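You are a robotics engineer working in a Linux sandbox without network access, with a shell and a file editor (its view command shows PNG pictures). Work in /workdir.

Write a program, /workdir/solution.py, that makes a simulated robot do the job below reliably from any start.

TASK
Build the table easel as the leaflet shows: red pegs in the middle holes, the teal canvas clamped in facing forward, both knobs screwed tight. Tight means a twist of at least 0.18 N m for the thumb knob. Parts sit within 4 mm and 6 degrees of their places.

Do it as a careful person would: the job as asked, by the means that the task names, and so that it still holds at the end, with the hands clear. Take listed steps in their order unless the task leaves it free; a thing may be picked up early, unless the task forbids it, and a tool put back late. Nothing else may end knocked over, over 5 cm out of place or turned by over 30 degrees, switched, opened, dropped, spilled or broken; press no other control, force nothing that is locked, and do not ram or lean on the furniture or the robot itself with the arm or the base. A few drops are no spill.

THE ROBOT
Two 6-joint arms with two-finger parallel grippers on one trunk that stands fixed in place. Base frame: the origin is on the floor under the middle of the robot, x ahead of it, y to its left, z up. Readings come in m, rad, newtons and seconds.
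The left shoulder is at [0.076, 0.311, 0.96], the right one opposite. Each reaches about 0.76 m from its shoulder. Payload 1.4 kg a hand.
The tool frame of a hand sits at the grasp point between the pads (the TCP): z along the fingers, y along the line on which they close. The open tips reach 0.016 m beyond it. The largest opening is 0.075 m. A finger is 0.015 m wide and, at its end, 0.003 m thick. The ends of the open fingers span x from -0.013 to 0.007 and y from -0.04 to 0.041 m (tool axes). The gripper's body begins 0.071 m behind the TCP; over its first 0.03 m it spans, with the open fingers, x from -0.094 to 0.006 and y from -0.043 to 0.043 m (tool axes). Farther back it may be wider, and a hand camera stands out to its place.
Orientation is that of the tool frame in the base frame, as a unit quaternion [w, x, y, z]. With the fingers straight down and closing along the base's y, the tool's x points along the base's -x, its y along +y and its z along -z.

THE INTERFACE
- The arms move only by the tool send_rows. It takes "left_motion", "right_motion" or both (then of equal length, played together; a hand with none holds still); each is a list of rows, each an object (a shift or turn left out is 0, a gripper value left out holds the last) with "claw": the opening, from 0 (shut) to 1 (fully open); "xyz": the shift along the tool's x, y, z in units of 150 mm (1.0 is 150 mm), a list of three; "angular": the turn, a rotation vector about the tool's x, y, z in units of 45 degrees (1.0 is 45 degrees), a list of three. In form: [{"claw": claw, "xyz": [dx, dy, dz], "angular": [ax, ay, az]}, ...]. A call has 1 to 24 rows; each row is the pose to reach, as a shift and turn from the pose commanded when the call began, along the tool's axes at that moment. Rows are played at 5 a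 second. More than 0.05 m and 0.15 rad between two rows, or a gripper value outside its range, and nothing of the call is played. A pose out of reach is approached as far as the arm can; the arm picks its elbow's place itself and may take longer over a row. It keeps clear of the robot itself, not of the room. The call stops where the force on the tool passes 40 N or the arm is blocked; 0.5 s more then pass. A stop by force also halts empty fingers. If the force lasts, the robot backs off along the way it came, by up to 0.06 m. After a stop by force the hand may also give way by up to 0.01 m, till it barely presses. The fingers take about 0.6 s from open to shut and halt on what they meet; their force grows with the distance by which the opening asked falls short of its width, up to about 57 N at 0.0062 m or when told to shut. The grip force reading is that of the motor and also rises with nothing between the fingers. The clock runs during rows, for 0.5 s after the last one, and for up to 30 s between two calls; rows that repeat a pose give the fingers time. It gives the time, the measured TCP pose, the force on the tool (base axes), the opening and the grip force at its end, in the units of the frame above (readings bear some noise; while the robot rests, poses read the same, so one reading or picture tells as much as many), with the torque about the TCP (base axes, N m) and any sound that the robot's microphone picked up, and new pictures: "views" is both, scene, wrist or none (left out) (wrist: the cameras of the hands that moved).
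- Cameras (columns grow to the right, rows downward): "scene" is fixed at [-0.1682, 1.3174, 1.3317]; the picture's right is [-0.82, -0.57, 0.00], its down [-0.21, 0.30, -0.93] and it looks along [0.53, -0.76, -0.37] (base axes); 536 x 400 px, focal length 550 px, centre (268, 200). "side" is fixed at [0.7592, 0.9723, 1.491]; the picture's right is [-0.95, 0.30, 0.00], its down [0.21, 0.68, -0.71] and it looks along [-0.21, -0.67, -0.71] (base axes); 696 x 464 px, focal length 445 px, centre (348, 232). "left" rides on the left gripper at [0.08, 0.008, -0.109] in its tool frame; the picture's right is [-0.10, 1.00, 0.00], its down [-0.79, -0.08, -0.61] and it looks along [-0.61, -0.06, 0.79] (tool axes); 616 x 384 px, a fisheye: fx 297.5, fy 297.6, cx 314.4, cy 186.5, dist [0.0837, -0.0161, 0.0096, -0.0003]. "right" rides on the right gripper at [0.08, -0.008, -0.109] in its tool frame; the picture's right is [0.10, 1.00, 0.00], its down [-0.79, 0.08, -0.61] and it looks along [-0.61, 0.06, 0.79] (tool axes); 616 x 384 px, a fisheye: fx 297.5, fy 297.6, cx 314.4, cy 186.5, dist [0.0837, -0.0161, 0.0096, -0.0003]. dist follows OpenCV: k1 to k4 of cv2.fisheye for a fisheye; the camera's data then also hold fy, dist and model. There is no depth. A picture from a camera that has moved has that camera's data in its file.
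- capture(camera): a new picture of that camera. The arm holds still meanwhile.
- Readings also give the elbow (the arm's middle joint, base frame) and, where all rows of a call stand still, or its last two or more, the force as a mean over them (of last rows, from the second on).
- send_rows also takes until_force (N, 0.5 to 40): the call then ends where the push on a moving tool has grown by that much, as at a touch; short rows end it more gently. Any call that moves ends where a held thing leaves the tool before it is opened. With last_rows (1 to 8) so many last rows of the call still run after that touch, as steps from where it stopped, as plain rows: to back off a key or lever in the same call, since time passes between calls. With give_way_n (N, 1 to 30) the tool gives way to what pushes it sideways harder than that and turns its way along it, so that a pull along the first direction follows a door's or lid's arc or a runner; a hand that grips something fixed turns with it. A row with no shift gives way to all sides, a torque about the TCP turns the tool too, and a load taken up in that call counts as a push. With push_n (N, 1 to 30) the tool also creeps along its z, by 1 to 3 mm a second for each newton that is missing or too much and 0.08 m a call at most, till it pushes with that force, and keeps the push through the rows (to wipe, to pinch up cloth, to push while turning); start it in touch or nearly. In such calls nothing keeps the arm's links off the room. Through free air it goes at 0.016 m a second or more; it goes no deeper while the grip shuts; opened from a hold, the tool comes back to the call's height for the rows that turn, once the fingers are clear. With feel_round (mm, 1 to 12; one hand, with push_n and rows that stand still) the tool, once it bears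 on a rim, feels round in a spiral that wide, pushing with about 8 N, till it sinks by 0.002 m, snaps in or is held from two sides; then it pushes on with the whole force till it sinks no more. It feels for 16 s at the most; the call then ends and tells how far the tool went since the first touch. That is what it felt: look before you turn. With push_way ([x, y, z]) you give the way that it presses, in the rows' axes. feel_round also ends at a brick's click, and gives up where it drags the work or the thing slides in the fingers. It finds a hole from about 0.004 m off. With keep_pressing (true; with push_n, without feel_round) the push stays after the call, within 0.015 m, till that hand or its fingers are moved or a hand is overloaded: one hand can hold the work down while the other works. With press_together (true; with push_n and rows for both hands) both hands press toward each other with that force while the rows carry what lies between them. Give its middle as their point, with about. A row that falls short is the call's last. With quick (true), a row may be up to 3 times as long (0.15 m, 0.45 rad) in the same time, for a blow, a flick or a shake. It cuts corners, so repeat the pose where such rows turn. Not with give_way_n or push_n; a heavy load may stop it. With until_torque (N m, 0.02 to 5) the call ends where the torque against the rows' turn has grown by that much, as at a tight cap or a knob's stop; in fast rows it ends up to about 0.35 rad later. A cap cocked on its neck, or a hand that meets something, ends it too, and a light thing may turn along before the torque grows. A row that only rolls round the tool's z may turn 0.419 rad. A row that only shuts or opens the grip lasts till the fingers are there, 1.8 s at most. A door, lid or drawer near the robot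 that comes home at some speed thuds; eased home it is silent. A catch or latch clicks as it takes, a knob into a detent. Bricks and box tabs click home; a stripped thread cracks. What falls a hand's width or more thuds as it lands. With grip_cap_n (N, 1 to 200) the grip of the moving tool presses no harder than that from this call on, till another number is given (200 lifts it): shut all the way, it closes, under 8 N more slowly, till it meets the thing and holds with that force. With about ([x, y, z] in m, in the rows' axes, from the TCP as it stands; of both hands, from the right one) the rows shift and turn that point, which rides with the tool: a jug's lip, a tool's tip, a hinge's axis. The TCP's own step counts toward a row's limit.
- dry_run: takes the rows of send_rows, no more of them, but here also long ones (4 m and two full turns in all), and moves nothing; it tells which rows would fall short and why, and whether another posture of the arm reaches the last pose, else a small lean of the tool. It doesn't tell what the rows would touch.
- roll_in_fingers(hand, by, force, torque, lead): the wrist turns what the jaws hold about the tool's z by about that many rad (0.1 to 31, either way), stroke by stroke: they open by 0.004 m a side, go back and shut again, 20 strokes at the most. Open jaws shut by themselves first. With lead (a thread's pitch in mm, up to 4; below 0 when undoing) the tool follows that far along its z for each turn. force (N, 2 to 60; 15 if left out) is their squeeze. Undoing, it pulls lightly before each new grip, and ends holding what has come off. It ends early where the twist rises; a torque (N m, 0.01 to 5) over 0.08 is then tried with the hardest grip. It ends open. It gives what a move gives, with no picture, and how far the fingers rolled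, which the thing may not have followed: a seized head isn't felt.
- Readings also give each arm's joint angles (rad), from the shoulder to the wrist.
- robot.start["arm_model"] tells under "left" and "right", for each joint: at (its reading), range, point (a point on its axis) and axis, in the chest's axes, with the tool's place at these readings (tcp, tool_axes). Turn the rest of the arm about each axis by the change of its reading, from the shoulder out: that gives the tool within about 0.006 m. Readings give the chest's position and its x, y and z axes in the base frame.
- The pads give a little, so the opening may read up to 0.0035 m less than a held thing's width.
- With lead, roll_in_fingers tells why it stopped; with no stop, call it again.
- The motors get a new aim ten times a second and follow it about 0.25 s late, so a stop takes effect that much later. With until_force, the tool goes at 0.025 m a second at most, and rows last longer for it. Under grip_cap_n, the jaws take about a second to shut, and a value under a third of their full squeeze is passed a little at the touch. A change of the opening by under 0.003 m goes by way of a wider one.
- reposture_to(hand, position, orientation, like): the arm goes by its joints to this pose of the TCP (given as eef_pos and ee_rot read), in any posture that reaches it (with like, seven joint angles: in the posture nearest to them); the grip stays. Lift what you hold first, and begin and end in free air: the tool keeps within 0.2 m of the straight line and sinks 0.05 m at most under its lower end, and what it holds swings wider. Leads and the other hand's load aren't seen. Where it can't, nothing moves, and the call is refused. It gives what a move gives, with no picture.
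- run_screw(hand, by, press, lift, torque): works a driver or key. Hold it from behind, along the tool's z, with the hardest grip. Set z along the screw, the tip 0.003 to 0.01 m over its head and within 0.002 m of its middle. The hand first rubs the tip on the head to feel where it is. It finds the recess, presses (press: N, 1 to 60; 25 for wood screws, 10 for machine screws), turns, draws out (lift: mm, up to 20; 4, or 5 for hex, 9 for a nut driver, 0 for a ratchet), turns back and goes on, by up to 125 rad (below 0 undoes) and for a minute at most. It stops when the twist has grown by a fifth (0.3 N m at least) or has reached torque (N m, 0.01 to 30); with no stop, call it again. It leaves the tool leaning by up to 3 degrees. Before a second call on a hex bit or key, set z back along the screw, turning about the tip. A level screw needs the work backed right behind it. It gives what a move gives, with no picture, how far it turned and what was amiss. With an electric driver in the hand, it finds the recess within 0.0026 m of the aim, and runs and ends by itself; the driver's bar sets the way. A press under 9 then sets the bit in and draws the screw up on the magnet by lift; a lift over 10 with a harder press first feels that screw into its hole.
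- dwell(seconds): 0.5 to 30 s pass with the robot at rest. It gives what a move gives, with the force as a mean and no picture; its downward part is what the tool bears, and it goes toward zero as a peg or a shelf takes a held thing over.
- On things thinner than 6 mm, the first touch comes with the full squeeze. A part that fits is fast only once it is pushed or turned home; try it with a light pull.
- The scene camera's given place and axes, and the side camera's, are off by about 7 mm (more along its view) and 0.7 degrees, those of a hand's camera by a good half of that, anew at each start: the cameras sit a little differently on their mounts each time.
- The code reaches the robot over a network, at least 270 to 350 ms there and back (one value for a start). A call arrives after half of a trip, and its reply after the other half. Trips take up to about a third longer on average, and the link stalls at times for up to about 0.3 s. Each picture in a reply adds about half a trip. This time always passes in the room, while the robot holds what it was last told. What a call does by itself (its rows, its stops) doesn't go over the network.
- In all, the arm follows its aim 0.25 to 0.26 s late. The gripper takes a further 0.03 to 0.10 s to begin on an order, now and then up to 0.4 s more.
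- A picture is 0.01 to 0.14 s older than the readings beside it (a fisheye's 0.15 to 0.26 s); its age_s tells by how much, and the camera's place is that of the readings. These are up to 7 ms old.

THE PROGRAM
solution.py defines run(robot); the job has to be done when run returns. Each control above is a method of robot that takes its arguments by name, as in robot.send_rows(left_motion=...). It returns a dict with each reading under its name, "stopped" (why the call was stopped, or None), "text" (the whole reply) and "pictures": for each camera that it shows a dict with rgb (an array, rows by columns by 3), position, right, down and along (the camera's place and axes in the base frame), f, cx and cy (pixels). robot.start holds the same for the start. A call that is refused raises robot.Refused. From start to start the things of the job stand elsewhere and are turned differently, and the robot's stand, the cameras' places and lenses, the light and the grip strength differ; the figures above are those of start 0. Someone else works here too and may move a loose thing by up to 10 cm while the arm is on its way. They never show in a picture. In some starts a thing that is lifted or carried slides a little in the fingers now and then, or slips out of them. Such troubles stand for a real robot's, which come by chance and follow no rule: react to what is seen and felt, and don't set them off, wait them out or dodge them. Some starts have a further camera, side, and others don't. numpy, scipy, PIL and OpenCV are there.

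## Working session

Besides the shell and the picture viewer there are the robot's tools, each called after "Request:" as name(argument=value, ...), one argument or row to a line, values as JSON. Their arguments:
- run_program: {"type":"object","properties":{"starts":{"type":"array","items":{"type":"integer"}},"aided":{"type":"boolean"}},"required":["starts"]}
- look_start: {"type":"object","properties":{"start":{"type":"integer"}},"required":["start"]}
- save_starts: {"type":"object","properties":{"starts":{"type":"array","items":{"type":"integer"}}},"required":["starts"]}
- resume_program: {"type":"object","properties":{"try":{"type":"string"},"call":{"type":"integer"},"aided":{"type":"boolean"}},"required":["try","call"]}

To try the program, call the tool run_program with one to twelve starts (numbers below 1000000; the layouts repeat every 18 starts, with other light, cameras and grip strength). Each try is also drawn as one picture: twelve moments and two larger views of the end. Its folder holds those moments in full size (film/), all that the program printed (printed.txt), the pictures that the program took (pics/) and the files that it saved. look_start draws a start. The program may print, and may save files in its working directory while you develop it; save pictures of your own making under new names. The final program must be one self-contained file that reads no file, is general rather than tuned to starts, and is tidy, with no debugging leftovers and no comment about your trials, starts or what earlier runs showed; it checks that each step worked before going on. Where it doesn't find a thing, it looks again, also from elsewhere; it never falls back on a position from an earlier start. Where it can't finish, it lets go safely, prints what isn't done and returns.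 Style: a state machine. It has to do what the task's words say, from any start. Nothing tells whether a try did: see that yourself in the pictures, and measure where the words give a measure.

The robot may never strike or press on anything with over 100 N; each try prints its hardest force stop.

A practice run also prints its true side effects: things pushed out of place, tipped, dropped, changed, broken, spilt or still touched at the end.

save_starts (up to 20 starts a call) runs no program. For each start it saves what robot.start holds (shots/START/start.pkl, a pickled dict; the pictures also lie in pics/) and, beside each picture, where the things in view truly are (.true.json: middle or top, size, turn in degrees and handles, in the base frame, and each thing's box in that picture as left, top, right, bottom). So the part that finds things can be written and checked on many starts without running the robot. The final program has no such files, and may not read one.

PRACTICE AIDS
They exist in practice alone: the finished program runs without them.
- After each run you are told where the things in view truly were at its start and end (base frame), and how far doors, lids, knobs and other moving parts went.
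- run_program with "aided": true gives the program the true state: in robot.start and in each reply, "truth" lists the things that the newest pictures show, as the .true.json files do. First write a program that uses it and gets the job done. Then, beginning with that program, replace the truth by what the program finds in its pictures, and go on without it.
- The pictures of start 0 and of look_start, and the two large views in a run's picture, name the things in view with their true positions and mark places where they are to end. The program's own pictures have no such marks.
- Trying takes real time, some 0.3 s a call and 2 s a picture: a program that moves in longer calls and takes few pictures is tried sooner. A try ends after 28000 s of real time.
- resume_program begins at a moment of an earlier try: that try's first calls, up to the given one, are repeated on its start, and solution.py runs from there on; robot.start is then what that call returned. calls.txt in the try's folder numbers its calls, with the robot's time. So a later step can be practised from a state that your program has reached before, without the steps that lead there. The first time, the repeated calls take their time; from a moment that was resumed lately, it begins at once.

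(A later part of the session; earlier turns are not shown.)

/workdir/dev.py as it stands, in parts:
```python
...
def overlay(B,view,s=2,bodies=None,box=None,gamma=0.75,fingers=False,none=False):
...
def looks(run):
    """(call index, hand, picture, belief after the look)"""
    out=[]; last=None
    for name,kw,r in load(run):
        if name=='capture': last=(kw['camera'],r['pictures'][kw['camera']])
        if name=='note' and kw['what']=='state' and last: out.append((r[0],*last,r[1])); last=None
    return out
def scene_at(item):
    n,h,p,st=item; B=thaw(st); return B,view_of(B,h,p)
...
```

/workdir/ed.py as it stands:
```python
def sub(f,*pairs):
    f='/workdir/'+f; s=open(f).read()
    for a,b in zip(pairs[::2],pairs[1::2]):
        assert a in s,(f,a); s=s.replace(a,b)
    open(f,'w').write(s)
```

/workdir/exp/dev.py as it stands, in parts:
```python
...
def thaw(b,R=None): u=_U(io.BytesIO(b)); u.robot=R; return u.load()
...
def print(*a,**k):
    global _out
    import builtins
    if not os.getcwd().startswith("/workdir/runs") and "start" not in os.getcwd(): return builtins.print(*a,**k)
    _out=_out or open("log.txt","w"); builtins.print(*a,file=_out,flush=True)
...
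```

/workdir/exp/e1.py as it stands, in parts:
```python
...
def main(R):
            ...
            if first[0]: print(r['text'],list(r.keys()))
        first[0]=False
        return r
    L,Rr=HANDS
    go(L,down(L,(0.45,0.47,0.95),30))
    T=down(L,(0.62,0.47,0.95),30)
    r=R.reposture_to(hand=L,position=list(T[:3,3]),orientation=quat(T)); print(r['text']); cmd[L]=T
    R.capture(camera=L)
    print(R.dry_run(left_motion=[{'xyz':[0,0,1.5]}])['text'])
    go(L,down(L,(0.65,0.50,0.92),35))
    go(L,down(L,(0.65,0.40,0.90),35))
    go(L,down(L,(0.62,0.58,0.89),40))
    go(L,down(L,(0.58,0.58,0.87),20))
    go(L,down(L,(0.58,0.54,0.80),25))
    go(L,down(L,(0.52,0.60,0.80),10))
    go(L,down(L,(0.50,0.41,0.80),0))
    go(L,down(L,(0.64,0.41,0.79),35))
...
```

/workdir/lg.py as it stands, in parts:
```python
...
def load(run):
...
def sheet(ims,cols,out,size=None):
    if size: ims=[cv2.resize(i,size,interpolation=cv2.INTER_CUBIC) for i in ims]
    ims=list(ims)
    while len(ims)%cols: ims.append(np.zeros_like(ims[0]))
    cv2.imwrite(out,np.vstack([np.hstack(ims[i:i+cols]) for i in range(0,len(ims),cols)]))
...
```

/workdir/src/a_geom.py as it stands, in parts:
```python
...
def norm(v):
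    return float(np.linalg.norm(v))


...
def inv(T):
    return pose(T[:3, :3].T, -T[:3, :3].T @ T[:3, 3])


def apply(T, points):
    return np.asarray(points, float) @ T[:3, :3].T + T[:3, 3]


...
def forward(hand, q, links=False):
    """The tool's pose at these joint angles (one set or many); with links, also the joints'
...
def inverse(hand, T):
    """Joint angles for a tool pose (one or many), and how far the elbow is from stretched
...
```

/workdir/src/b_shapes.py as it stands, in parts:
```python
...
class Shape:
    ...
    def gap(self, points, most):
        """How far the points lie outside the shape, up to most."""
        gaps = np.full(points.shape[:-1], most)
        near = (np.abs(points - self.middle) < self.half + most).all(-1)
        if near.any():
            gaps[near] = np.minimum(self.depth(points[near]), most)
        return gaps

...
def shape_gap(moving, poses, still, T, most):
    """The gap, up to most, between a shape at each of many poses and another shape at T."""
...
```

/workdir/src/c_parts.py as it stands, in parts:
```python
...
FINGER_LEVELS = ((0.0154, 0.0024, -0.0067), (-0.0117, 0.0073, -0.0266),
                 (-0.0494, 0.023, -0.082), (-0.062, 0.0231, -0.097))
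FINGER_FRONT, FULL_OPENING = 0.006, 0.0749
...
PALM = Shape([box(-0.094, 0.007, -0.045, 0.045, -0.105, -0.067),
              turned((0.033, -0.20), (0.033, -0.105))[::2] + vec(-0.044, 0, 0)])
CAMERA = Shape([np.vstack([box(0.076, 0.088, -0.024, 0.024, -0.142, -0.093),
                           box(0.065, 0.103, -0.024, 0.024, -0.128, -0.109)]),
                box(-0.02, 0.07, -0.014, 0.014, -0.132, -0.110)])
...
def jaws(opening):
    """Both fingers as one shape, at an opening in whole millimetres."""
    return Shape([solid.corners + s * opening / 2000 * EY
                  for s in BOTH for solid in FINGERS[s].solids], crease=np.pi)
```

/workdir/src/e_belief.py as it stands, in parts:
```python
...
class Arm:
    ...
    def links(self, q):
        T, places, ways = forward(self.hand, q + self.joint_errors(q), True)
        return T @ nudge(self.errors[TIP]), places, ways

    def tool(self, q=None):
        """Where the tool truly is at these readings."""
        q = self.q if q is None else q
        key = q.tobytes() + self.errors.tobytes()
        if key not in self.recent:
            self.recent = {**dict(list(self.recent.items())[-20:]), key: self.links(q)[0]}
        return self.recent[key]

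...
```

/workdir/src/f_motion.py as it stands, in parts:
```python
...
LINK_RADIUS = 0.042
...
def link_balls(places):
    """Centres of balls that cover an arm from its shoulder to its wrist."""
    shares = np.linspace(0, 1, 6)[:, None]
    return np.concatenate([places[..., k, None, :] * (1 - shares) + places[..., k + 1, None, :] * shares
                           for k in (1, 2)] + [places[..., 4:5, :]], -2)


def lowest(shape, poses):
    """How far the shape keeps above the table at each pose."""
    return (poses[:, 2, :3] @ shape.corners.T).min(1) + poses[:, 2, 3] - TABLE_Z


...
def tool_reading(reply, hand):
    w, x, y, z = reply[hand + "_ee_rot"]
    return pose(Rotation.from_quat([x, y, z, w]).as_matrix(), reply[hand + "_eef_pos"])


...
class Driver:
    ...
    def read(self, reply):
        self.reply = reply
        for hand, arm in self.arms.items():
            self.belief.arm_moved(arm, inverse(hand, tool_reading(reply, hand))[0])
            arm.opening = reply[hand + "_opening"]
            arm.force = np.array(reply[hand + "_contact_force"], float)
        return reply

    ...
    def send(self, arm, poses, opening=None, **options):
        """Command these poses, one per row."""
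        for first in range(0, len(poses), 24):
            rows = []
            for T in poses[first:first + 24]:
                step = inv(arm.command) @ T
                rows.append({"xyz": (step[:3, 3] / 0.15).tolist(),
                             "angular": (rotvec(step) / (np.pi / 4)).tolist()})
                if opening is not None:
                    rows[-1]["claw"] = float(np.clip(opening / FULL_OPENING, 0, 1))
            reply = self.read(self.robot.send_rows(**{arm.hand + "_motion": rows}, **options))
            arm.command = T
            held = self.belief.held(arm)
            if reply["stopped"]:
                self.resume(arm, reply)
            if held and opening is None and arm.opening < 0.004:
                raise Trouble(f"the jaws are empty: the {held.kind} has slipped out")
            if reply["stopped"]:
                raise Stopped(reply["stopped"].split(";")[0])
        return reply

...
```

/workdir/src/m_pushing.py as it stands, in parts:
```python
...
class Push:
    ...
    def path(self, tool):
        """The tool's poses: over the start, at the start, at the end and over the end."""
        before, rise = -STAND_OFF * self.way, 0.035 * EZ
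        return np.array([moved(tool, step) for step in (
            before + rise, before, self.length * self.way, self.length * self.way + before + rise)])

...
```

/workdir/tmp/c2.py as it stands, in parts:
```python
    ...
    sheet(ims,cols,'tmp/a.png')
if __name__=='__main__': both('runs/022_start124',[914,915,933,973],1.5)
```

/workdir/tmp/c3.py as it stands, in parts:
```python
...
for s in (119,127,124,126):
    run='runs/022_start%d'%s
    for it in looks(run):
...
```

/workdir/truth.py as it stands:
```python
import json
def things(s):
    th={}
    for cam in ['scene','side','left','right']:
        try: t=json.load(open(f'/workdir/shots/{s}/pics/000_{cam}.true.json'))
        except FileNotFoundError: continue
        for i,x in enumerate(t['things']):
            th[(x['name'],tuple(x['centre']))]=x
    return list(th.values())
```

View /workdir/tmp/a.png

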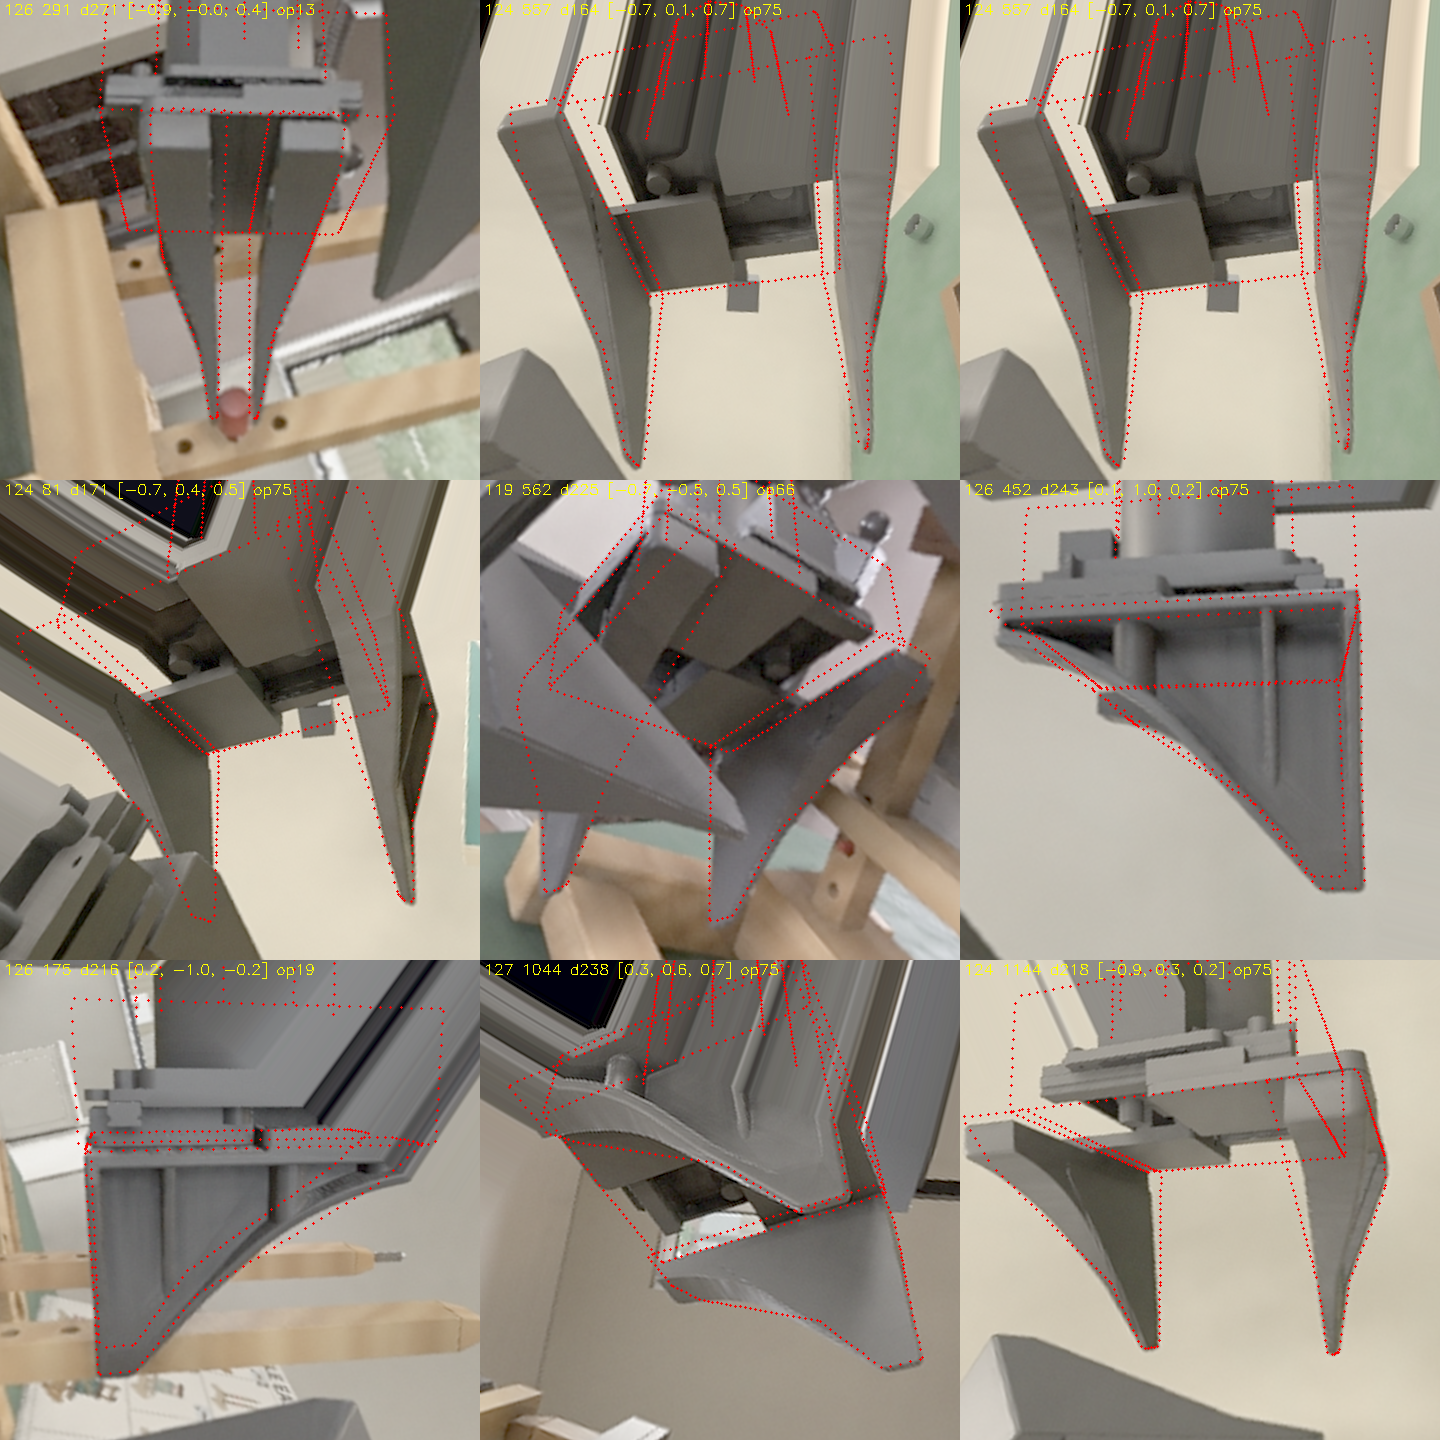

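```bash
cd /workdir; export OMP_NUM_THREADS=1 OPENBLAS_NUM_THREADS=1; python3 - <<'E'
from ed import sub
sub('src/c_parts.py','(-0.0494, 0.023, -0.082), (-0.062, 0.0231, -0.097))','(-0.0494, 0.023, -0.084), (-0.063, 0.0231, -0.098))')
E
python3 tmp/c1.py | grep -A1 "^12[345]" | cut -c1-260; cat > tmp/g1.py <<'E'
# replay: gaps of the hand after each send, by the belief of the last look
exec(open('dev.py').read())
def replay(run,lo,hi):
    n=0;B=None
    for name,kw,r in load(run):
        if name=='note':
            if kw['what']=='state' and r[0]<=hi and r[0]>lo-60: B=thaw(r[1])
            continue
        if name=='start': continue
        n+=1
        if lo<=n<=hi and name=='send_rows' and isinstance(r,dict) and B:
            h='left' if 'left_motion' in kw else 'right'; a=B.arms[h]; a.q=inverse(h,tool_reading(r,h))[0]; a.opening=r[h+'_opening']; T=a.tool()
            out=[]
            for nm,sh in (('jaws',jaws(round(a.opening*1e3))),('palm',PALM),('cam',CAMERA)):
                for o in B.bodies:
                    g=shape_gap(sh,T[None],o.shape,o.pose,0.05)[0]
                    if g<0.005 and o.parent is not a: out.append('%s-%s %.1f'%(nm,o.kind,g*1e3))
                g=lowest(sh,T[None])[0]
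                if g<0.005: out.append('%s-table %.1f'%(nm,g*1e3))
            balls=link_balls(a.links(a.q)[1])
            for o in B.bodies:
                g=o.shape.gap(apply(inv(o.pose),balls),0.1).min()-LINK_RADIUS
                if g<0.005: out.append('link-%s %.1f'%(o.kind,g*1e3))
            print(n,h,len(kw[h+'_motion']),'op %.0f'%(a.opening*1e3),T[:3,3]*1e3,'F',np.array(r[h+'_contact_force']),out,r['stopped'] and r['stopped'][:60])
np.set_printoptions(precision=1,suppress=True,linewidth=200)
if __name__=='__main__':
  for a in sys.argv[1:]:
    s,lo,hi=a.split(':'); print('--',a); replay(glob.glob('runs/02?_start'+s)[-1],int(lo),int(hi))
E
python3 tmp/g1.py 119:550:557 120:381:387 123:208:214 123:1194:1200 128:449:456 122:170:183 124:250:256
```

```text
123 1015 left place x 0.106 z [  -0.4    0.7   -0.7] y [  -0.9   -0.5   -0.0] x [   0.4   -0.6   -0.8] [(0.67, 1.0), (0.56, 0.8)]
     [('jaws', 'ledge', 1.9), ('jaws', 'upright', 15.4), ('jaws', 'clamp', -1.0), ('jaws', 'canvas', 3.2), ('palm', 'upright', 18.8), ('palm', 'clamp', 12.9)]
--
123 1220 right place x -0.106 z [   0.6   -0.5   -0.6] y [   0.7    0.7    0.0] x [  -0.4    0.5   -0.8] [(0.68, 1.4)]
     [('jaws', 'ledge', 1.2), ('jaws', 'upright', 11.1), ('jaws', 'clamp', 3.1), ('jaws', 'canvas', 7.8), ('jaws', 'rail', 10.9), ('jaws', 'knob', 17.3), ('palm', 'upright', 12.7), ('palm', 'clamp', 12.6), ('palm', 'rail', 17.7)]
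--
124 909 left place x -0.106 z [   0.3    0.7   -0.7] y [  -0.9    0.5    0.1] x [  -0.4   -0.6   -0.8] []
     [('jaws', 'ledge', 0.8), ('jaws', 'upright', 15.5), ('jaws', 'clamp', -2.5), ('jaws', 'canvas', 3.3), ('jaws', 'rail', 18.7), ('palm', 'upright', 17.6), ('palm', 'clamp', 11.0)]
--
124 1017 left place x -0.106 z [   0.6    0.4   -0.7] y [  -0.6    0.8   -0.0] x [  -0.6   -0.4   -0.7] [(0.84, 3.9), (0.77, 3.3), (0.77, 2.9), (0.7, 2.5)]
     [('jaws', 'ledge', 0.9), ('jaws', 'upright', 19.0), ('jaws', 'clamp', 3.2), ('jaws', 'canvas', 6.9), ('palm', 'clamp', 7.9)]
--
124 1113 left place x 0.106 z [  -0.1    0.0   -1.0] y [  -0.5    0.9    0.1] x [  -0.9   -0.5    0.1] [(0.81, 4.0)]
     [('jaws', 'ledge', 5.3), ('jaws', 'clamp', 19.0), ('jaws', 'canvas', 9.5), ('palm', 'clamp', 13.1), ('palm', 'canvas', 8.7), ('cam', 'upright', 17.9), ('cam', 'clamp', 3.6), ('cam', 'canvas', 12.1), ('cam', 'rail', 19.1)]
--
125 828 right place x -0.106 z [  -0.0    0.8   -0.6] y [  -1.0   -0.0   -0.0] x [   0.0   -0.6   -0.8] []
     [('jaws', 'ledge', 0.5), ('jaws', 'upright', 15.0), ('jaws', 'clamp', -6.9), ('jaws', 'canvas', -3.4), ('palm', 'upright', 18.9), ('palm', 'clamp', 7.0), ('palm', 'canvas', 15.3)]
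--
125 938 right place x -0.106 z [   0.2    0.8   -0.6] y [  -1.0    0.3    0.0] x [  -0.2   -0.5   -0.8] []
     [('jaws', 'ledge', 0.4), ('jaws', 'upright', 17.1), ('jaws', 'clamp', -3.6), ('jaws', 'canvas', 2.5), ('palm', 'clamp', 9.6), ('palm', 'canvas', 19.3)]
--
125 1064 left place x -0.106 z [   0.1    0.7   -0.7] y [  -1.0    0.3    0.1] x [  -0.2   -0.7   -0.7] []
     [('jaws', 'ledge', 1.8), ('jaws', 'upright', 4.8), ('jaws', 'clamp', -11.0), ('jaws', 'canvas', -8.7), ('jaws', 'rail', 12.0), ('jaws', 'knob', 16.2), ('palm', 'upright', 8.3), ('palm', 'clamp', 1.0), ('palm', 'canvas', 10.6)]
-- 119:550:557
550 right 9 op 75 [ 233.6 -571.5 1096.9] F [ 1.5 -0.1 -1.5] [] None
551 left 4 op 56 [409.1 220.1 800.4] F [-0.4  0.3 -2. ] ['palm-clamp -0.2'] None
553 left 12 op 56 [409.8 222.1 779.7] F [0.5 0.2 0.3] [] None
555 left 11 op 56 [420.6 218.7 770.2] F [-0.8  0.   1.5] [] None
556 left 7 op 56 [420.1 218.4 769.8] F [-0.6  0.  -0.4] [] None
557 left 7 op 56 [420.1 218.4 769.5] F [-0.9  1.5  0. ] [] None
-- 120:381:387
381 right 14 op 49 [ 720.3 -147.   883. ] F [-4.6  0.6  1.1] [] None
383 right 13 op 49 [ 716.2 -146.5  856.1] F [-2.   0.1  0.9] [] None
385 right 11 op 49 [ 713.4 -148.5  829. ] F [-7.8 -0.7  0.2] [] None
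386 right 7 op 49 [ 716.4 -147.3  841.2] F [ 1.6  0.5 -0.7] [] None
387 right 7 op 49 [ 713.8 -146.7  829.1] F [ 0.8 -0.1 -0.3] [] None
-- 123:208:214
208 right 19 op 40 [ 597.7 -176.7  818. ] F [ 2.1  0.1 -0.8] [] None
210 right 15 op 40 [ 597.2 -178.8  798.7] F [-1.8  0.3  1.2] [] None
212 right 11 op 40 [ 604.  -176.3  790.3] F [-1.4  0.3  0.3] [] None
213 right 7 op 40 [ 603.8 -175.8  791. ] F [-3.2  0.6  0.9] [] None
214 right 7 op 40 [ 613.3 -175.7  806. ] F [-2.5 -0.4  0.9] [] None
-- 123:1194:1200
1194 left 15 op 56 [444.7 165.7 832.9] F [-3.   0.2  3.7] ['jaws-upright -5.1', 'jaws-clamp -6.3', 'palm-upright -6.1', 'palm-clamp -11.4'] None
1196 left 13 op 56 [463.7 168.7 826.5] F [-2.3 -0.3  3.5] ['jaws-ledge 2.8', 'jaws-upright -1.9', 'jaws-clamp -6.3', 'jaws-canvas 4.7', 'palm-upright 1.2', 'palm-clamp -12.6'] None
1198 left 15 op 56 [458.7 194.6 778.3] F [-2.  -1.6  2.9] ['jaws-foot -5.3', 'jaws-ledge 4.3'] None
1199 left 7 op 56 [457.8 194.3 777.9] F [-2.8  0.3  3.5] ['jaws-foot -4.3'] None
1200 left 7 op 56 [457.9 194.2 778. ] F [-1.1  0.3  3. ] ['jaws-foot -4.4'] None
-- 128:449:456
449 right 6 op 74 [ 233.  -578.9 1107.2] F [-0.7  2.  -2.3] [] None
450 left 11 op 54 [513.1  52.7 809.3] F [-3.2  1.  -0.7] [] None
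452 left 12 op 54 [513.8  52.5 786.5] F [-0.5 -0.4  0.3] [] None
454 left 11 op 54 [517.9  50.7 777. ] F [-2.4  0.8  3.9] ['jaws-peg 2.6'] None
455 left 7 op 54 [518.4  50.8 776.1] F [-2.4  0.6  3.9] ['jaws-peg 2.6'] None
456 left 7 op 54 [518.6  50.7 776.5] F [-2.9  0.5  4.3] ['jaws-peg 2.5'] None
-- 122:170:183
171 right 24 op 75 [591.9  48.8 930.2] F [-3.3 -2.1  0.8] [] None
172 right 5 op 75 [534.6 158.5 908.8] F [-2.2 -1.4  0.5] [] None
174 left 9 op 19 [601.9 247.5 870.1] F [-2.7 -1.2  2. ] [] stopped in row 2 (left hand): the force on the tool passed i
176 left 6 op 19 [597.5 243.7 886.2] F [-9.2 -1.7 -2.7] [] None
177 right 24 op 75 [ 321.2 -566.5 1088.6] F [ 2.3 -1.9  1.4] [] None
178 right 5 op 75 [ 224.2 -569.7 1107.6] F [ 0.4  0.9 -1.4] [] None
179 left 24 op 19 [607.9 311.8 981.2] F [6.2 2.2 0.8] [] stopped in row 8 (left hand): the force on the tool passed i
181 left 9 op 19 [609.4 318.9 965.3] F [ 2.9  0.5 -0.8] [] stopped in row 8 (left hand): the force on the tool passed i
183 left 17 op 19 [561.2 444.6 784.5] F [ 1.7  0.  -1.5] [] None
-- 124:250:256
250 right 21 op 40 [ 278.8 -129.   794.5] F [-0.5 -0.3  0.6] [] None
252 right 12 op 40 [ 282.6 -123.8  775. ] F [ 0.8  0.9 -0.4] [] None
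254 right 11 op 40 [ 281.  -123.5  757.9] F [ 0.6 -1.8  3.2] ['jaws-table 2.7'] stopped in row 7 (right hand): the force on the tool passed 
256 right 2 op 50 [ 282.4 -123.7  758.2] F [-0.1  0.5 -1.5] ['jaws-table 2.9'] None
```

```bash
cd /workdir; export OMP_NUM_THREADS=1 OPENBLAS_NUM_THREADS=1; python3 - <<'E'
exec(open('dev.py').read())
ims=[]
for s,cs in ((119,(552,554,560)),(123,(209,211,217)),(124,(251,253)),(122,(173,))):
    for it in looks('runs/022_start%d'%s):
        if it[0] in cs:
            B,v=scene_at(it); im=np.ascontiguousarray(overlay(B,v,1.0)); cv2.putText(im,'%d %d %s'%(s,it[0],it[1]),(5,20),0,0.6,(0,255,255),2); ims.append(im)
sheet(ims,3,'tmp/a.png')
E
awk '/call 54[0-9]|call 53[0-9]/{f=1} f{print} /RECOVER/{if(f)exit}' runs/022_start119/log.txt | cut -c1-180 | tail -22; echo; awk '/call 20[0-9]/{f=1} f{print} /call 229/{if(f)exit}' runs/022_start123/log.txt | cut -c1-180 | tail -32
```

```text
== CHOOSE canvas 5 call 545 t 1445 cpu 323
== CHECK canvas 5 call 545 t 1445 cpu 323
  misplacement canvas [  -3.6    0.4   -0.8] 2.5
  look r 548 foo 0.81/115 led 0.86/38 upr 0.85/44 upr 0.93/64 cla 0.64/40 rai 0.99/47 peg 0.72/4 kno 0.71/34
  misplacement canvas [  -3.7    0.4   -0.7] 2.5
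== ARRANGE canvas 5 call 548 t 1464 cpu 334
   way 5 [ 493.9  201.2] 120 2 []
  slide left 20 5 of 5
  look l 552 foo 0.74/137 lea 0.81/12 led 0.95/38 upr 0.90/38 upr 0.88/13 peg 0.99/6 peg 0.76/10 kno 0.48/37
  look l 554 foo 0.70/167 led 0.87/30 upr 0.85/29 peg 0.94/6 kno 0.60/36
  grip miss [ -12.2    4.2   -0.5   -1.0   -2.3    0.6]
Trouble while trying to slide the easel to where the hands can work on it: the fingers stop 13 mm from their place on the foot
   at close_on:2307 < grip:2292 < slide:2366 < arrange:3461
== RECOVER canvas 5 call 557 t 1505 cpu 351

  far []
== CHOOSE peg 3 call 206 t 486 cpu 140
== FETCH peg 3 call 206 t 486 cpu 140
  fetch peg 0.77 False
  take peg 0.44 right 34 skew 0 [ 529.2 -227.3  747.0]
  look r 209 can 0.00/4 rai 0.94/116 peg 0.94/50 cup 0.94/26 cup 0.93/27 peg 0.03/9 kno 0.87/27
  look r 211 rai 0.86/65 peg 0.74/39 cup 0.94/27 cup 0.86/28 peg 0.66/12 kno 0.01/33
   cand peg 0.62 0.64 12 [ 604.5 -166.1  766.0] 0.0
  grip miss [  14.7   11.3  -13.8   -2.7    0.8   -2.7]
Trouble while trying to pick up the next part: the fingers stop 23 mm from their place on the peg
   at close_on:2307 < grip:2292 < pick:2320 < pick:3315 < take:3294 < fetch:3339
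== RECOVER peg 3 call 214 t 514 cpu 144
== CHOOSE peg 3 call 216 t 518 cpu 145
== FETCH peg 3 call 216 t 518 cpu 145
  fetch peg 0.77 False
  take peg 0.10 right 34 skew 0 [ 510.8 -259.5  747.0]
  look r 218 cla 0.11/13 rai 0.97/119 peg 0.94/51 cup 0.90/27 cup 0.83/28 peg 0.08/13 kno 0.02/19
   cand peg 0.81 0.85 32 [ 586.2 -164.9  747.0] -108.0
   cand peg 0.81 0.39 34 [ 590.0 -166.1  747.0] 72.0
   cand peg 0.79 0.39 13 [ 578.1 -169.5  766.0] 0.0
  moved? peg (np.float64(29.797412569486657), np.float64(32.24)) (np.float64(1.632555958164868), np.float64(13.22)) [ 586.2 -164.9  747.0]
Trouble while trying to pick up the next part: the peg has been moved
   at confirm:2277 < grip:2289 < pick:2320 < pick:3315 < take:3294 < fetch:3339
== RECOVER peg 3 call 218 t 523 cpu 148
== CHOOSE peg 3 call 218 t 523 cpu 148
== SEARCH peg 3 call 218 t 523 cpu 148
  look l 222 can 0.98/47 can 0.93/61 cla 0.97/43
  look r 226 foo 0.83/28 can 1.00/27 cla 0.90/55 rai 0.32/9 peg 0.96/67
  look r 229 can 0.80/45 can 0.99/32 rai 0.97/48 peg 0.91/51 cup 0.97/20 peg 0.94/27
   cand knob 0.82 0.81 62 [ 676.2  -48.5  740.0] 0.0
  search knob True [ 676.1  -47.8  750.0]  [([0.403, -0.05, 0.75], -176.0, 0), ([0.676, -0.061, 0.75], 25.0, 0)]
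== CHOOSE peg 3 call 229 t 563 cpu 154
```

View /workdir/tmp/a.png

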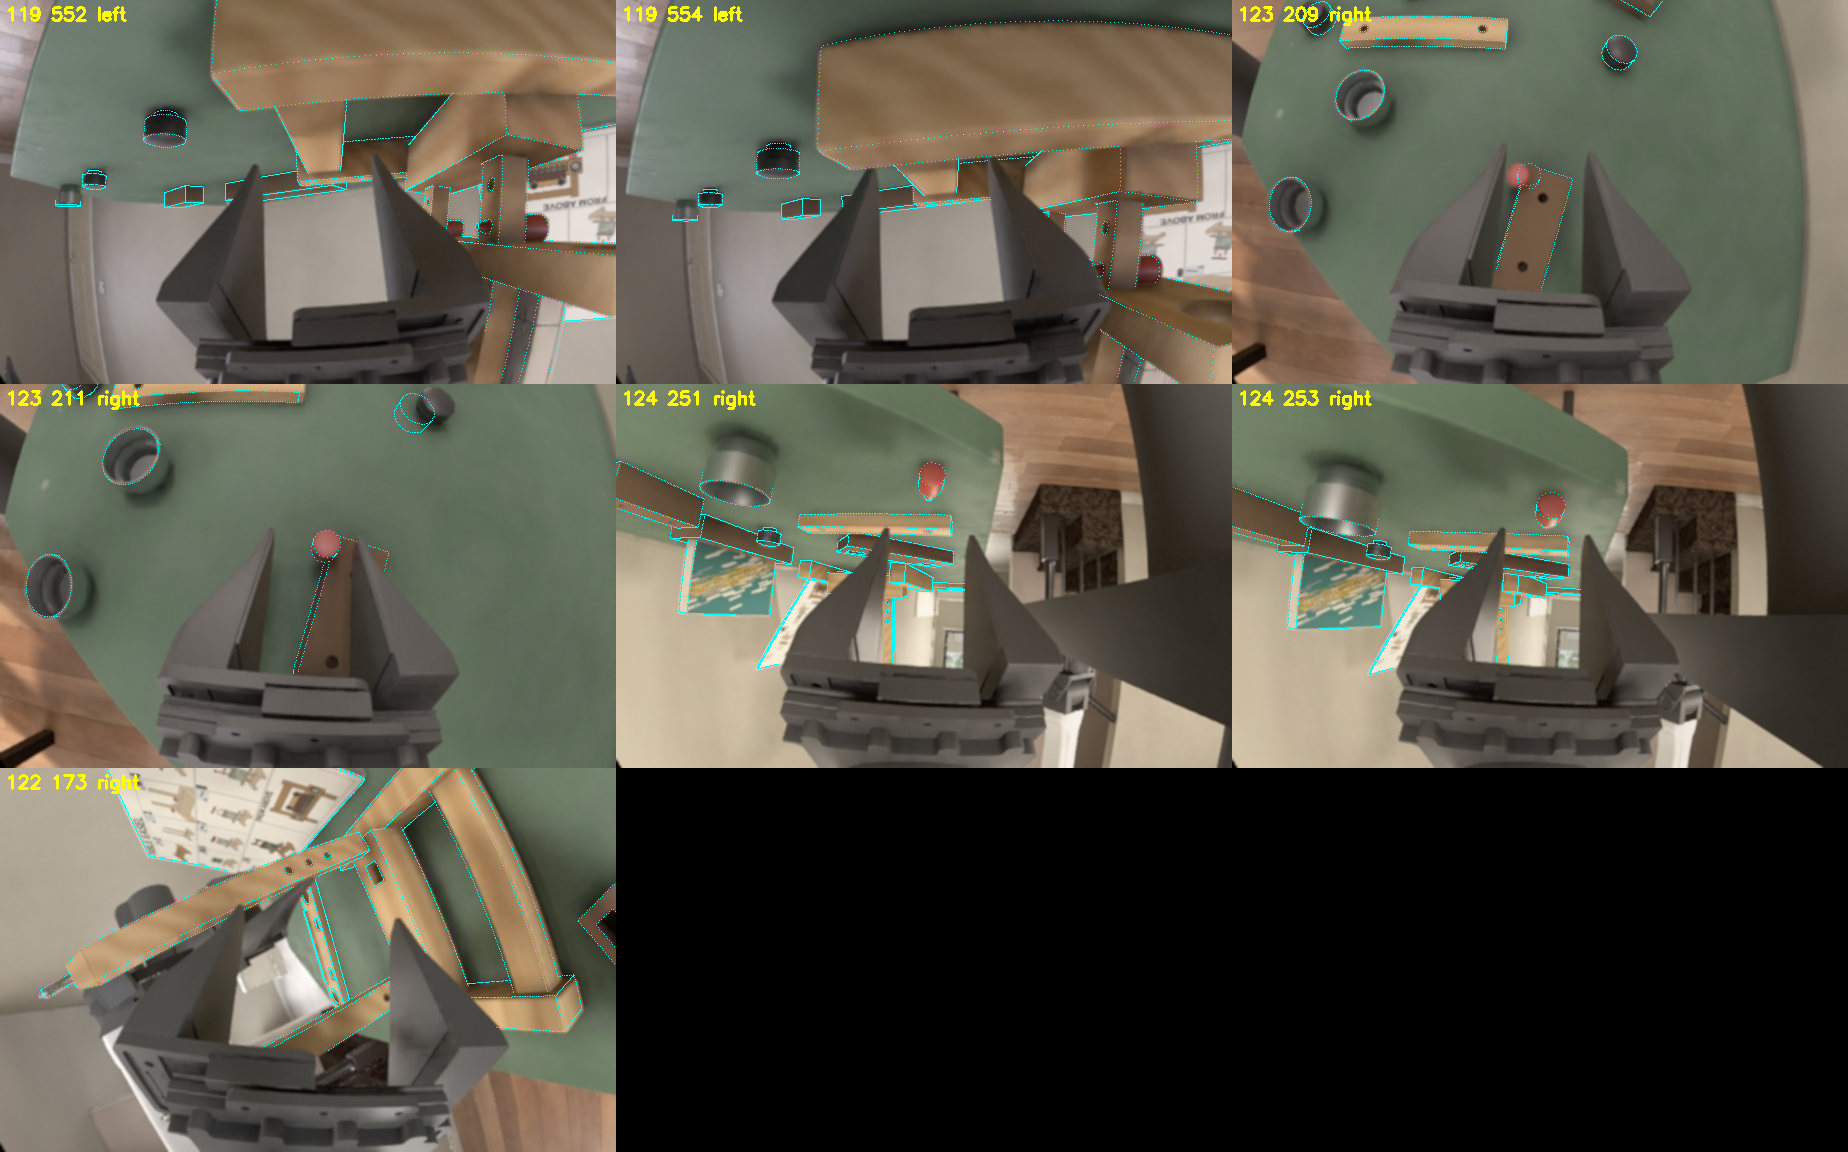

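```bash
cd /workdir; export OMP_NUM_THREADS=1 OPENBLAS_NUM_THREADS=1; sed -i 's/if g<0.005/if g<LIM/g; s/^def replay/LIM=0.016\ndef replay/' tmp/g1.py; sed -i "s/'F',np.array/'q',np.round(a.q,2).tolist(),'F',np.array/; s/\[:60\]/[:130]/" tmp/g1.py; python3 tmp/g1.py 119:553:556 124:252:254 122:166:183 120:383:387 | cut -c1-330; sed -n 95,164p src/a_geom.py
```

```text
-- 119:553:556
553 left 12 op 56 [409.8 222.1 779.7] q [-0.14, 0.38, 2.53, -0.48, -0.23, -0.32] F [0.5 0.2 0.3] ['jaws-foot 12.4', 'jaws-ledge 13.1', 'jaws-upright 11.8', 'palm-upright 10.0', 'palm-clamp 15.6', 'link-upright 10.4'] None
555 left 11 op 56 [420.6 218.7 770.2] q [-0.15, 0.45, 2.52, -0.6, -0.23, -0.31] F [-0.8  0.   1.5] ['jaws-foot 8.1', 'jaws-ledge 10.7', 'jaws-upright 11.8', 'jaws-peg 15.9', 'jaws-table 14.9', 'palm-upright 10.5'] None
556 left 7 op 56 [420.1 218.4 769.8] q [-0.15, 0.45, 2.52, -0.6, -0.22, -0.31] F [-0.6  0.  -0.4] ['jaws-foot 8.6', 'jaws-ledge 11.2', 'jaws-upright 12.6', 'jaws-table 14.4', 'palm-upright 10.8'] None
-- 124:252:254
252 right 12 op 40 [ 282.6 -123.8  775. ] q [0.42, 0.28, 2.67, -0.32, 0.64, 0.76] F [ 0.8  0.9 -0.4] ['jaws-peg 12.4'] None
254 right 11 op 40 [ 281.  -123.5  757.9] q [0.42, 0.37, 2.68, -0.42, 0.63, 0.75] F [ 0.6 -1.8  3.2] ['jaws-peg 12.0', 'jaws-table 2.7'] stopped in row 7 (right hand): the force on the tool passed its limit at 40 N (the readings are from after the stop); the commande
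-- 122:166:183
167 left 24 op 19 [545.7 280.7 973.1] q [0.21, 0.89, 0.76, 1.37, -0.6, 1.22] F [-7.5 -1.8 -2.8] [] None
168 left 6 op 19 [611.6 257.6 916.8] q [0.14, 1.16, 0.5, 1.23, -0.62, 1.42] F [-8.6 -1.5  2.5] [] None
171 right 24 op 75 [591.9  48.8 930.2] q [0.59, 0.78, 1.35, 0.03, 0.13, 1.24] F [-3.3 -2.1  0.8] [] None
172 right 5 op 75 [534.6 158.5 908.8] q [0.77, 0.89, 1.31, -0.09, 0.15, 1.39] F [-2.2 -1.4  0.5] ['jaws-upright 13.9'] None
174 left 9 op 19 [601.9 247.5 870.1] q [0.15, 1.22, 0.59, 1.16, -0.71, 1.42] F [-2.7 -1.2  2. ] [] stopped in row 2 (left hand): the force on the tool passed its limit at 40 N (the readings are from after the stop); the commanded
176 left 6 op 19 [597.5 243.7 886.2] q [0.15, 1.2, 0.55, 1.22, -0.72, 1.42] F [-9.2 -1.7 -2.7] [] None
177 right 24 op 75 [ 321.2 -566.5 1088.6] q [-0.79, 0.05, 1.44, 1.05, 0.03, 0.19] F [ 2.3 -1.9  1.4] [] None
178 right 5 op 75 [ 224.2 -569.7 1107.6] q [-1.03, -0.07, 1.44, 1.23, 0.01, 0.01] F [ 0.4  0.9 -1.4] [] None
179 left 24 op 19 [607.9 311.8 981.2] q [0.26, 1.01, 0.54, 1.18, -0.69, 1.3] F [6.2 2.2 0.8] [] stopped in row 8 (left hand): the force on the tool passed its limit at 40 N (the readings are from after the stop); the commanded
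181 left 9 op 19 [609.4 318.9 965.3] q [0.27, 1.05, 0.53, 1.18, -0.68, 1.29] F [ 2.9  0.5 -0.8] [] stopped in row 8 (left hand): the force on the tool passed its limit at 40 N (the readings are from after the stop); the commanded
183 left 17 op 19 [561.2 444.6 784.5] q [0.3, 0.7, 1.81, -0.25, -0.18, -0.2] F [ 1.7  0.  -1.5] [] None
-- 120:383:387
383 right 13 op 49 [ 716.2 -146.5  856.1] q [0.05, 1.3, 0.71, 0.02, 0.99, 0.41] F [-2.   0.1  0.9] ['jaws-canvas 11.5'] None
385 right 11 op 49 [ 713.4 -148.5  829. ] q [0.05, 1.34, 0.74, -0.03, 0.98, 0.41] F [-7.8 -0.7  0.2] ['jaws-canvas 12.0'] None
386 right 7 op 49 [ 716.4 -147.3  841.2] q [0.05, 1.33, 0.72, -0.03, 0.99, 0.41] F [ 1.6  0.5 -0.7] ['jaws-canvas 11.0'] None
387 right 7 op 49 [ 713.8 -146.7  829.1] q [0.05, 1.34, 0.74, -0.04, 0.98, 0.4] F [ 0.8 -0.1 -0.3] ['jaws-canvas 11.1'] None
    R = A[:3, :3] @ rotation(rotvec(A[:3, :3].T @ B[:3, :3]) * s)
    return pose(R, A[:3, 3] + s * (B[:3, 3] - A[:3, 3]))


# ---------------------------------------------------------------- the arms' kinematics

HANDS = ("left", "right")
SIDE = {"left": 1.0, "right": -1.0}
SHOULDER_Z, UPPER_ARM, FOREARM, WRIST_LINK = 0.96, 0.264, (0.245, 0.06), 0.074
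WRIST_IN_TOOL = vec(-0.044, 0.0, -0.1663)
JOINT_LOW = vec(-2.58, -1.535, 0.30, -1.535, -1.535, -2.059)
JOINT_HIGH = vec(2.58, 2.059, 3.054, 1.535, 1.535, 2.059)
TOOL_DOWN = np.diag([-1.0, 1.0, -1.0])


def arm_base(hand):
    return vec(0.06, 0.3 * SIDE[hand], SHOULDER_Z)


def axis_turns(axis, angles):
    """Rotation matrices about the x, y or z axis (0, 1, 2) for an array of angles."""
    R = np.zeros(np.shape(angles) + (3, 3))
    i, j = (axis + 1) % 3, (axis + 2) % 3
    R[..., axis, axis] = 1
    R[..., i, i] = R[..., j, j] = np.cos(angles)
    R[..., j, i], R[..., i, j] = np.sin(angles), -np.sin(angles)
    return R


def forward(hand, q, links=False):
    """The tool's pose at these joint angles (one set or many); with links, also the joints'
    places and axes."""
    steps = ((0, 0, 0), (0.02, 0, 0), (0, 0, UPPER_ARM), (FOREARM[0], 0, FOREARM[1]),
             (0, 0, -WRIST_LINK), (0, 0, 0))
    angles = q - vec(0, 0, np.pi / 2, np.pi / 2, 0, 0)
    R, p, places, ways = axis_turns(2, 0 * angles[..., 0]), arm_base(hand), [], []
    for k, (axis, step) in enumerate(zip((2, 1, 1, 1, 0, 2), steps)):
        p = p + R @ step
        places.append(p)
        ways.append(R[..., axis])
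        R = R @ axis_turns(axis, angles[..., k])
    T = np.zeros(R.shape[:-2] + (4, 4))
    T[..., :3, :3] = R @ TOOL_DOWN
    T[..., :3, 3], T[..., 3, 3] = p - T[..., :3, :3] @ WRIST_IN_TOOL, 1
    return (T, np.stack(places, -2), np.stack(ways, -2)) if links else T


def inverse(hand, T):
    """Joint angles for a tool pose (one or many), and how far the elbow is from stretched
    (below 0: out of reach)."""
    x, y, z = np.moveaxis(T[..., :3, :3] @ WRIST_IN_TOOL + T[..., :3, 3] - arm_base(hand), -1, 0)
    q0 = np.arctan2(y, x)
    M = axis_turns(2, -q0) @ T[..., :3, :3] @ TOOL_DOWN
    pitch = np.arctan2(M[..., 0, 2], M[..., 2, 2])
    q4 = -np.arcsin(np.clip(M[..., 1, 2], -1, 1))
    q5 = np.arctan2(M[..., 1, 0], M[..., 1, 1])
    r = np.hypot(x, y) - 0.02 + WRIST_LINK * np.sin(pitch)
    h = z + WRIST_LINK * np.cos(pitch)
    fore, kink = np.hypot(*FOREARM), np.arctan2(FOREARM[1], FOREARM[0])
    cos_bend = (r * r + h * h - UPPER_ARM ** 2 - fore ** 2) / (2 * UPPER_ARM * fore)
    bend = np.arccos(np.clip(cos_bend, -1, 1))
    q1 = np.arctan2(r, h) - np.arctan2(fore * np.sin(bend), UPPER_ARM + fore * np.cos(bend))
    q2 = bend + kink
    q = np.stack([q0, q1, q2, wrap(pitch - q1 - q2 + np.pi), q4, q5], -1)
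    return q, bend - np.maximum(cos_bend - 1, 0)


def joint_room(q):
    """How far the joints keep from their limits."""
    return np.minimum(q - JOINT_LOW, JOINT_HIGH - q).min(-1)
```

```bash
cd /workdir; export OMP_NUM_THREADS=1 OPENBLAS_NUM_THREADS=1; cat > tmp/s1.py <<'E'
exec(open('dev.py').read())
np.set_printoptions(precision=2,suppress=True,linewidth=200)
rows=[]
for run in sorted(glob.glob('runs/02[012]_*'))+sorted(glob.glob('runs/01[89]_*')):
    n=0
    if not os.path.exists(run+'/log.pkl'): continue
    for name,kw,r in load(run):
        if name in('note','start'): continue
        n+=1
        if name=='send_rows' and isinstance(r,dict):
            h='left' if 'left_motion' in kw else 'right'; T=tool_reading(r,h); q=inverse(h,T)[0]
            st=bool(r['stopped']) and 'torque' not in r['stopped'][:70] and 'twist' not in r['stopped'][:70]
            rows.append((*q,norm(r[h+'_contact_force']),st))
            if st:
                places=forward(h,q,True)[1]
                print(run[5:],n,h,q,'tool',T[:3,3],'wrist',places[3],places[4],r['stopped'][15:75])
R=np.array(rows); np.save('tmp/stops.npy',R)
for lo,hi in zip([0.3,.45,.55,.65,.75,.9,1.2,2,2.3,2.5,2.6,2.7],[.45,.55,.65,.75,.9,1.2,2,2.3,2.5,2.6,2.7,3.1]):
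    m=(R[:,2]>=lo)&(R[:,2]<hi); print(lo,hi,m.sum(),int(R[m,7].sum()),np.percentile(R[m,6],[50,90,99]) if m.any() else '')
E
python3 tmp/s1.py 2>&1 | cut -c1-220 | tail -50
```

```text
021_start109 71 left [ 0.12  0.61  1.63  0.39 -0.2   0.08] tool [0.54 0.32 0.84] wrist [0.46 0.35 1.07] [0.49 0.35 1.01] 15 (left hand): the arm was blocked; the commanded pose is n
022_start122 174 left [ 0.15  1.22  0.59  1.16 -0.71  1.42] tool [0.62 0.24 0.88] wrist [0.57 0.38 1.05] [0.59 0.38 0.98] 2 (left hand): the force on the tool passed its limit at 40 
022_start122 179 left [ 0.26  1.01  0.54  1.18 -0.69  1.3 ] tool [0.62 0.31 1.  ] wrist [0.53 0.43 1.16] [0.56 0.43 1.1 ] 8 (left hand): the force on the tool passed its limit at 40 
022_start122 181 left [ 0.27  1.05  0.53  1.18 -0.68  1.29] tool [0.63 0.32 0.98] wrist [0.54 0.43 1.15] [0.56 0.44 1.08] 8 (left hand): the force on the tool passed its limit at 40 
022_start122 774 right [ 0.15  1.3   0.93  0.19 -0.72  0.84] tool [ 0.67 -0.34  0.77] wrist [ 0.56 -0.23  0.93] [ 0.61 -0.22  0.87] 7 (right hand): the force on the tool passed its limit at 40
022_start124 254 right [ 0.42  0.37  2.68 -0.42  0.63  0.75] tool [ 0.29 -0.12  0.76] wrist [ 0.24 -0.22  0.97] [ 0.27 -0.2   0.9 ] 7 (right hand): the force on the tool passed its limit at 40
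018_start19 35 left [-0.52  0.53  2.19 -0.83  0.61 -0.01] tool [0.54 0.14 0.88] wrist [0.33 0.15 0.99] [0.39 0.11 0.97] 24 (left hand): the arm was blocked; the commanded pose is n
018_start28 185 right [0.23 1.45 0.5  0.4  0.19 0.14] tool [ 0.71 -0.12  0.76] wrist [ 0.58 -0.18  0.96] [ 0.63 -0.17  0.91] 2 (right hand): the force on the tool passed its limit at 40
018_start30 46 left [ 0.1   0.85  1.45  1.11  0.   -0.01] tool [0.39 0.33 0.8 ] wrist [0.5  0.34 1.01] [0.48 0.34 0.94] 6 (left hand): the held thing left the tool; the commanded p
019_start17 80 right [-0.03  1.07  1.35  0.08  0.43 -0.84] tool [ 0.63 -0.22  0.76] wrist [ 0.52 -0.31  0.94] [ 0.56 -0.31  0.88] 16 (right hand): the force on the tool passed its limit at 4
019_start32 31 left [-0.47  1.18  1.13 -0.52  0.23 -1.5 ] tool [0.73 0.05 0.89] wrist [0.49 0.08 0.94] [0.56 0.05 0.92] 12 (left hand): the arm was blocked (hand on something outsi
0.3 0.45 50 0 [2.2  3.8  6.13]
0.45 0.55 92 3 [2.84 6.11 9.29]
0.55 0.65 130 1 [ 3.21  6.39 14.71]
0.65 0.75 242 0 [2.88 6.02 7.88]
0.75 0.9 739 0 [3.03 5.36 7.82]
0.9 1.2 2638 2 [2.23 4.4  6.68]
1.2 2 5919 3 [1.77 3.64 6.08]
2 2.3 1463 1 [1.58 3.5  6.34]
2.3 2.5 979 0 [ 1.86  5.27 10.89]
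2.5 2.6 313 0 [1.52 3.47 5.97]
2.6 2.7 140 1 [1.62 3.66 5.82]
2.7 3.1 104 0 [1.83 4.99 9.34]
```

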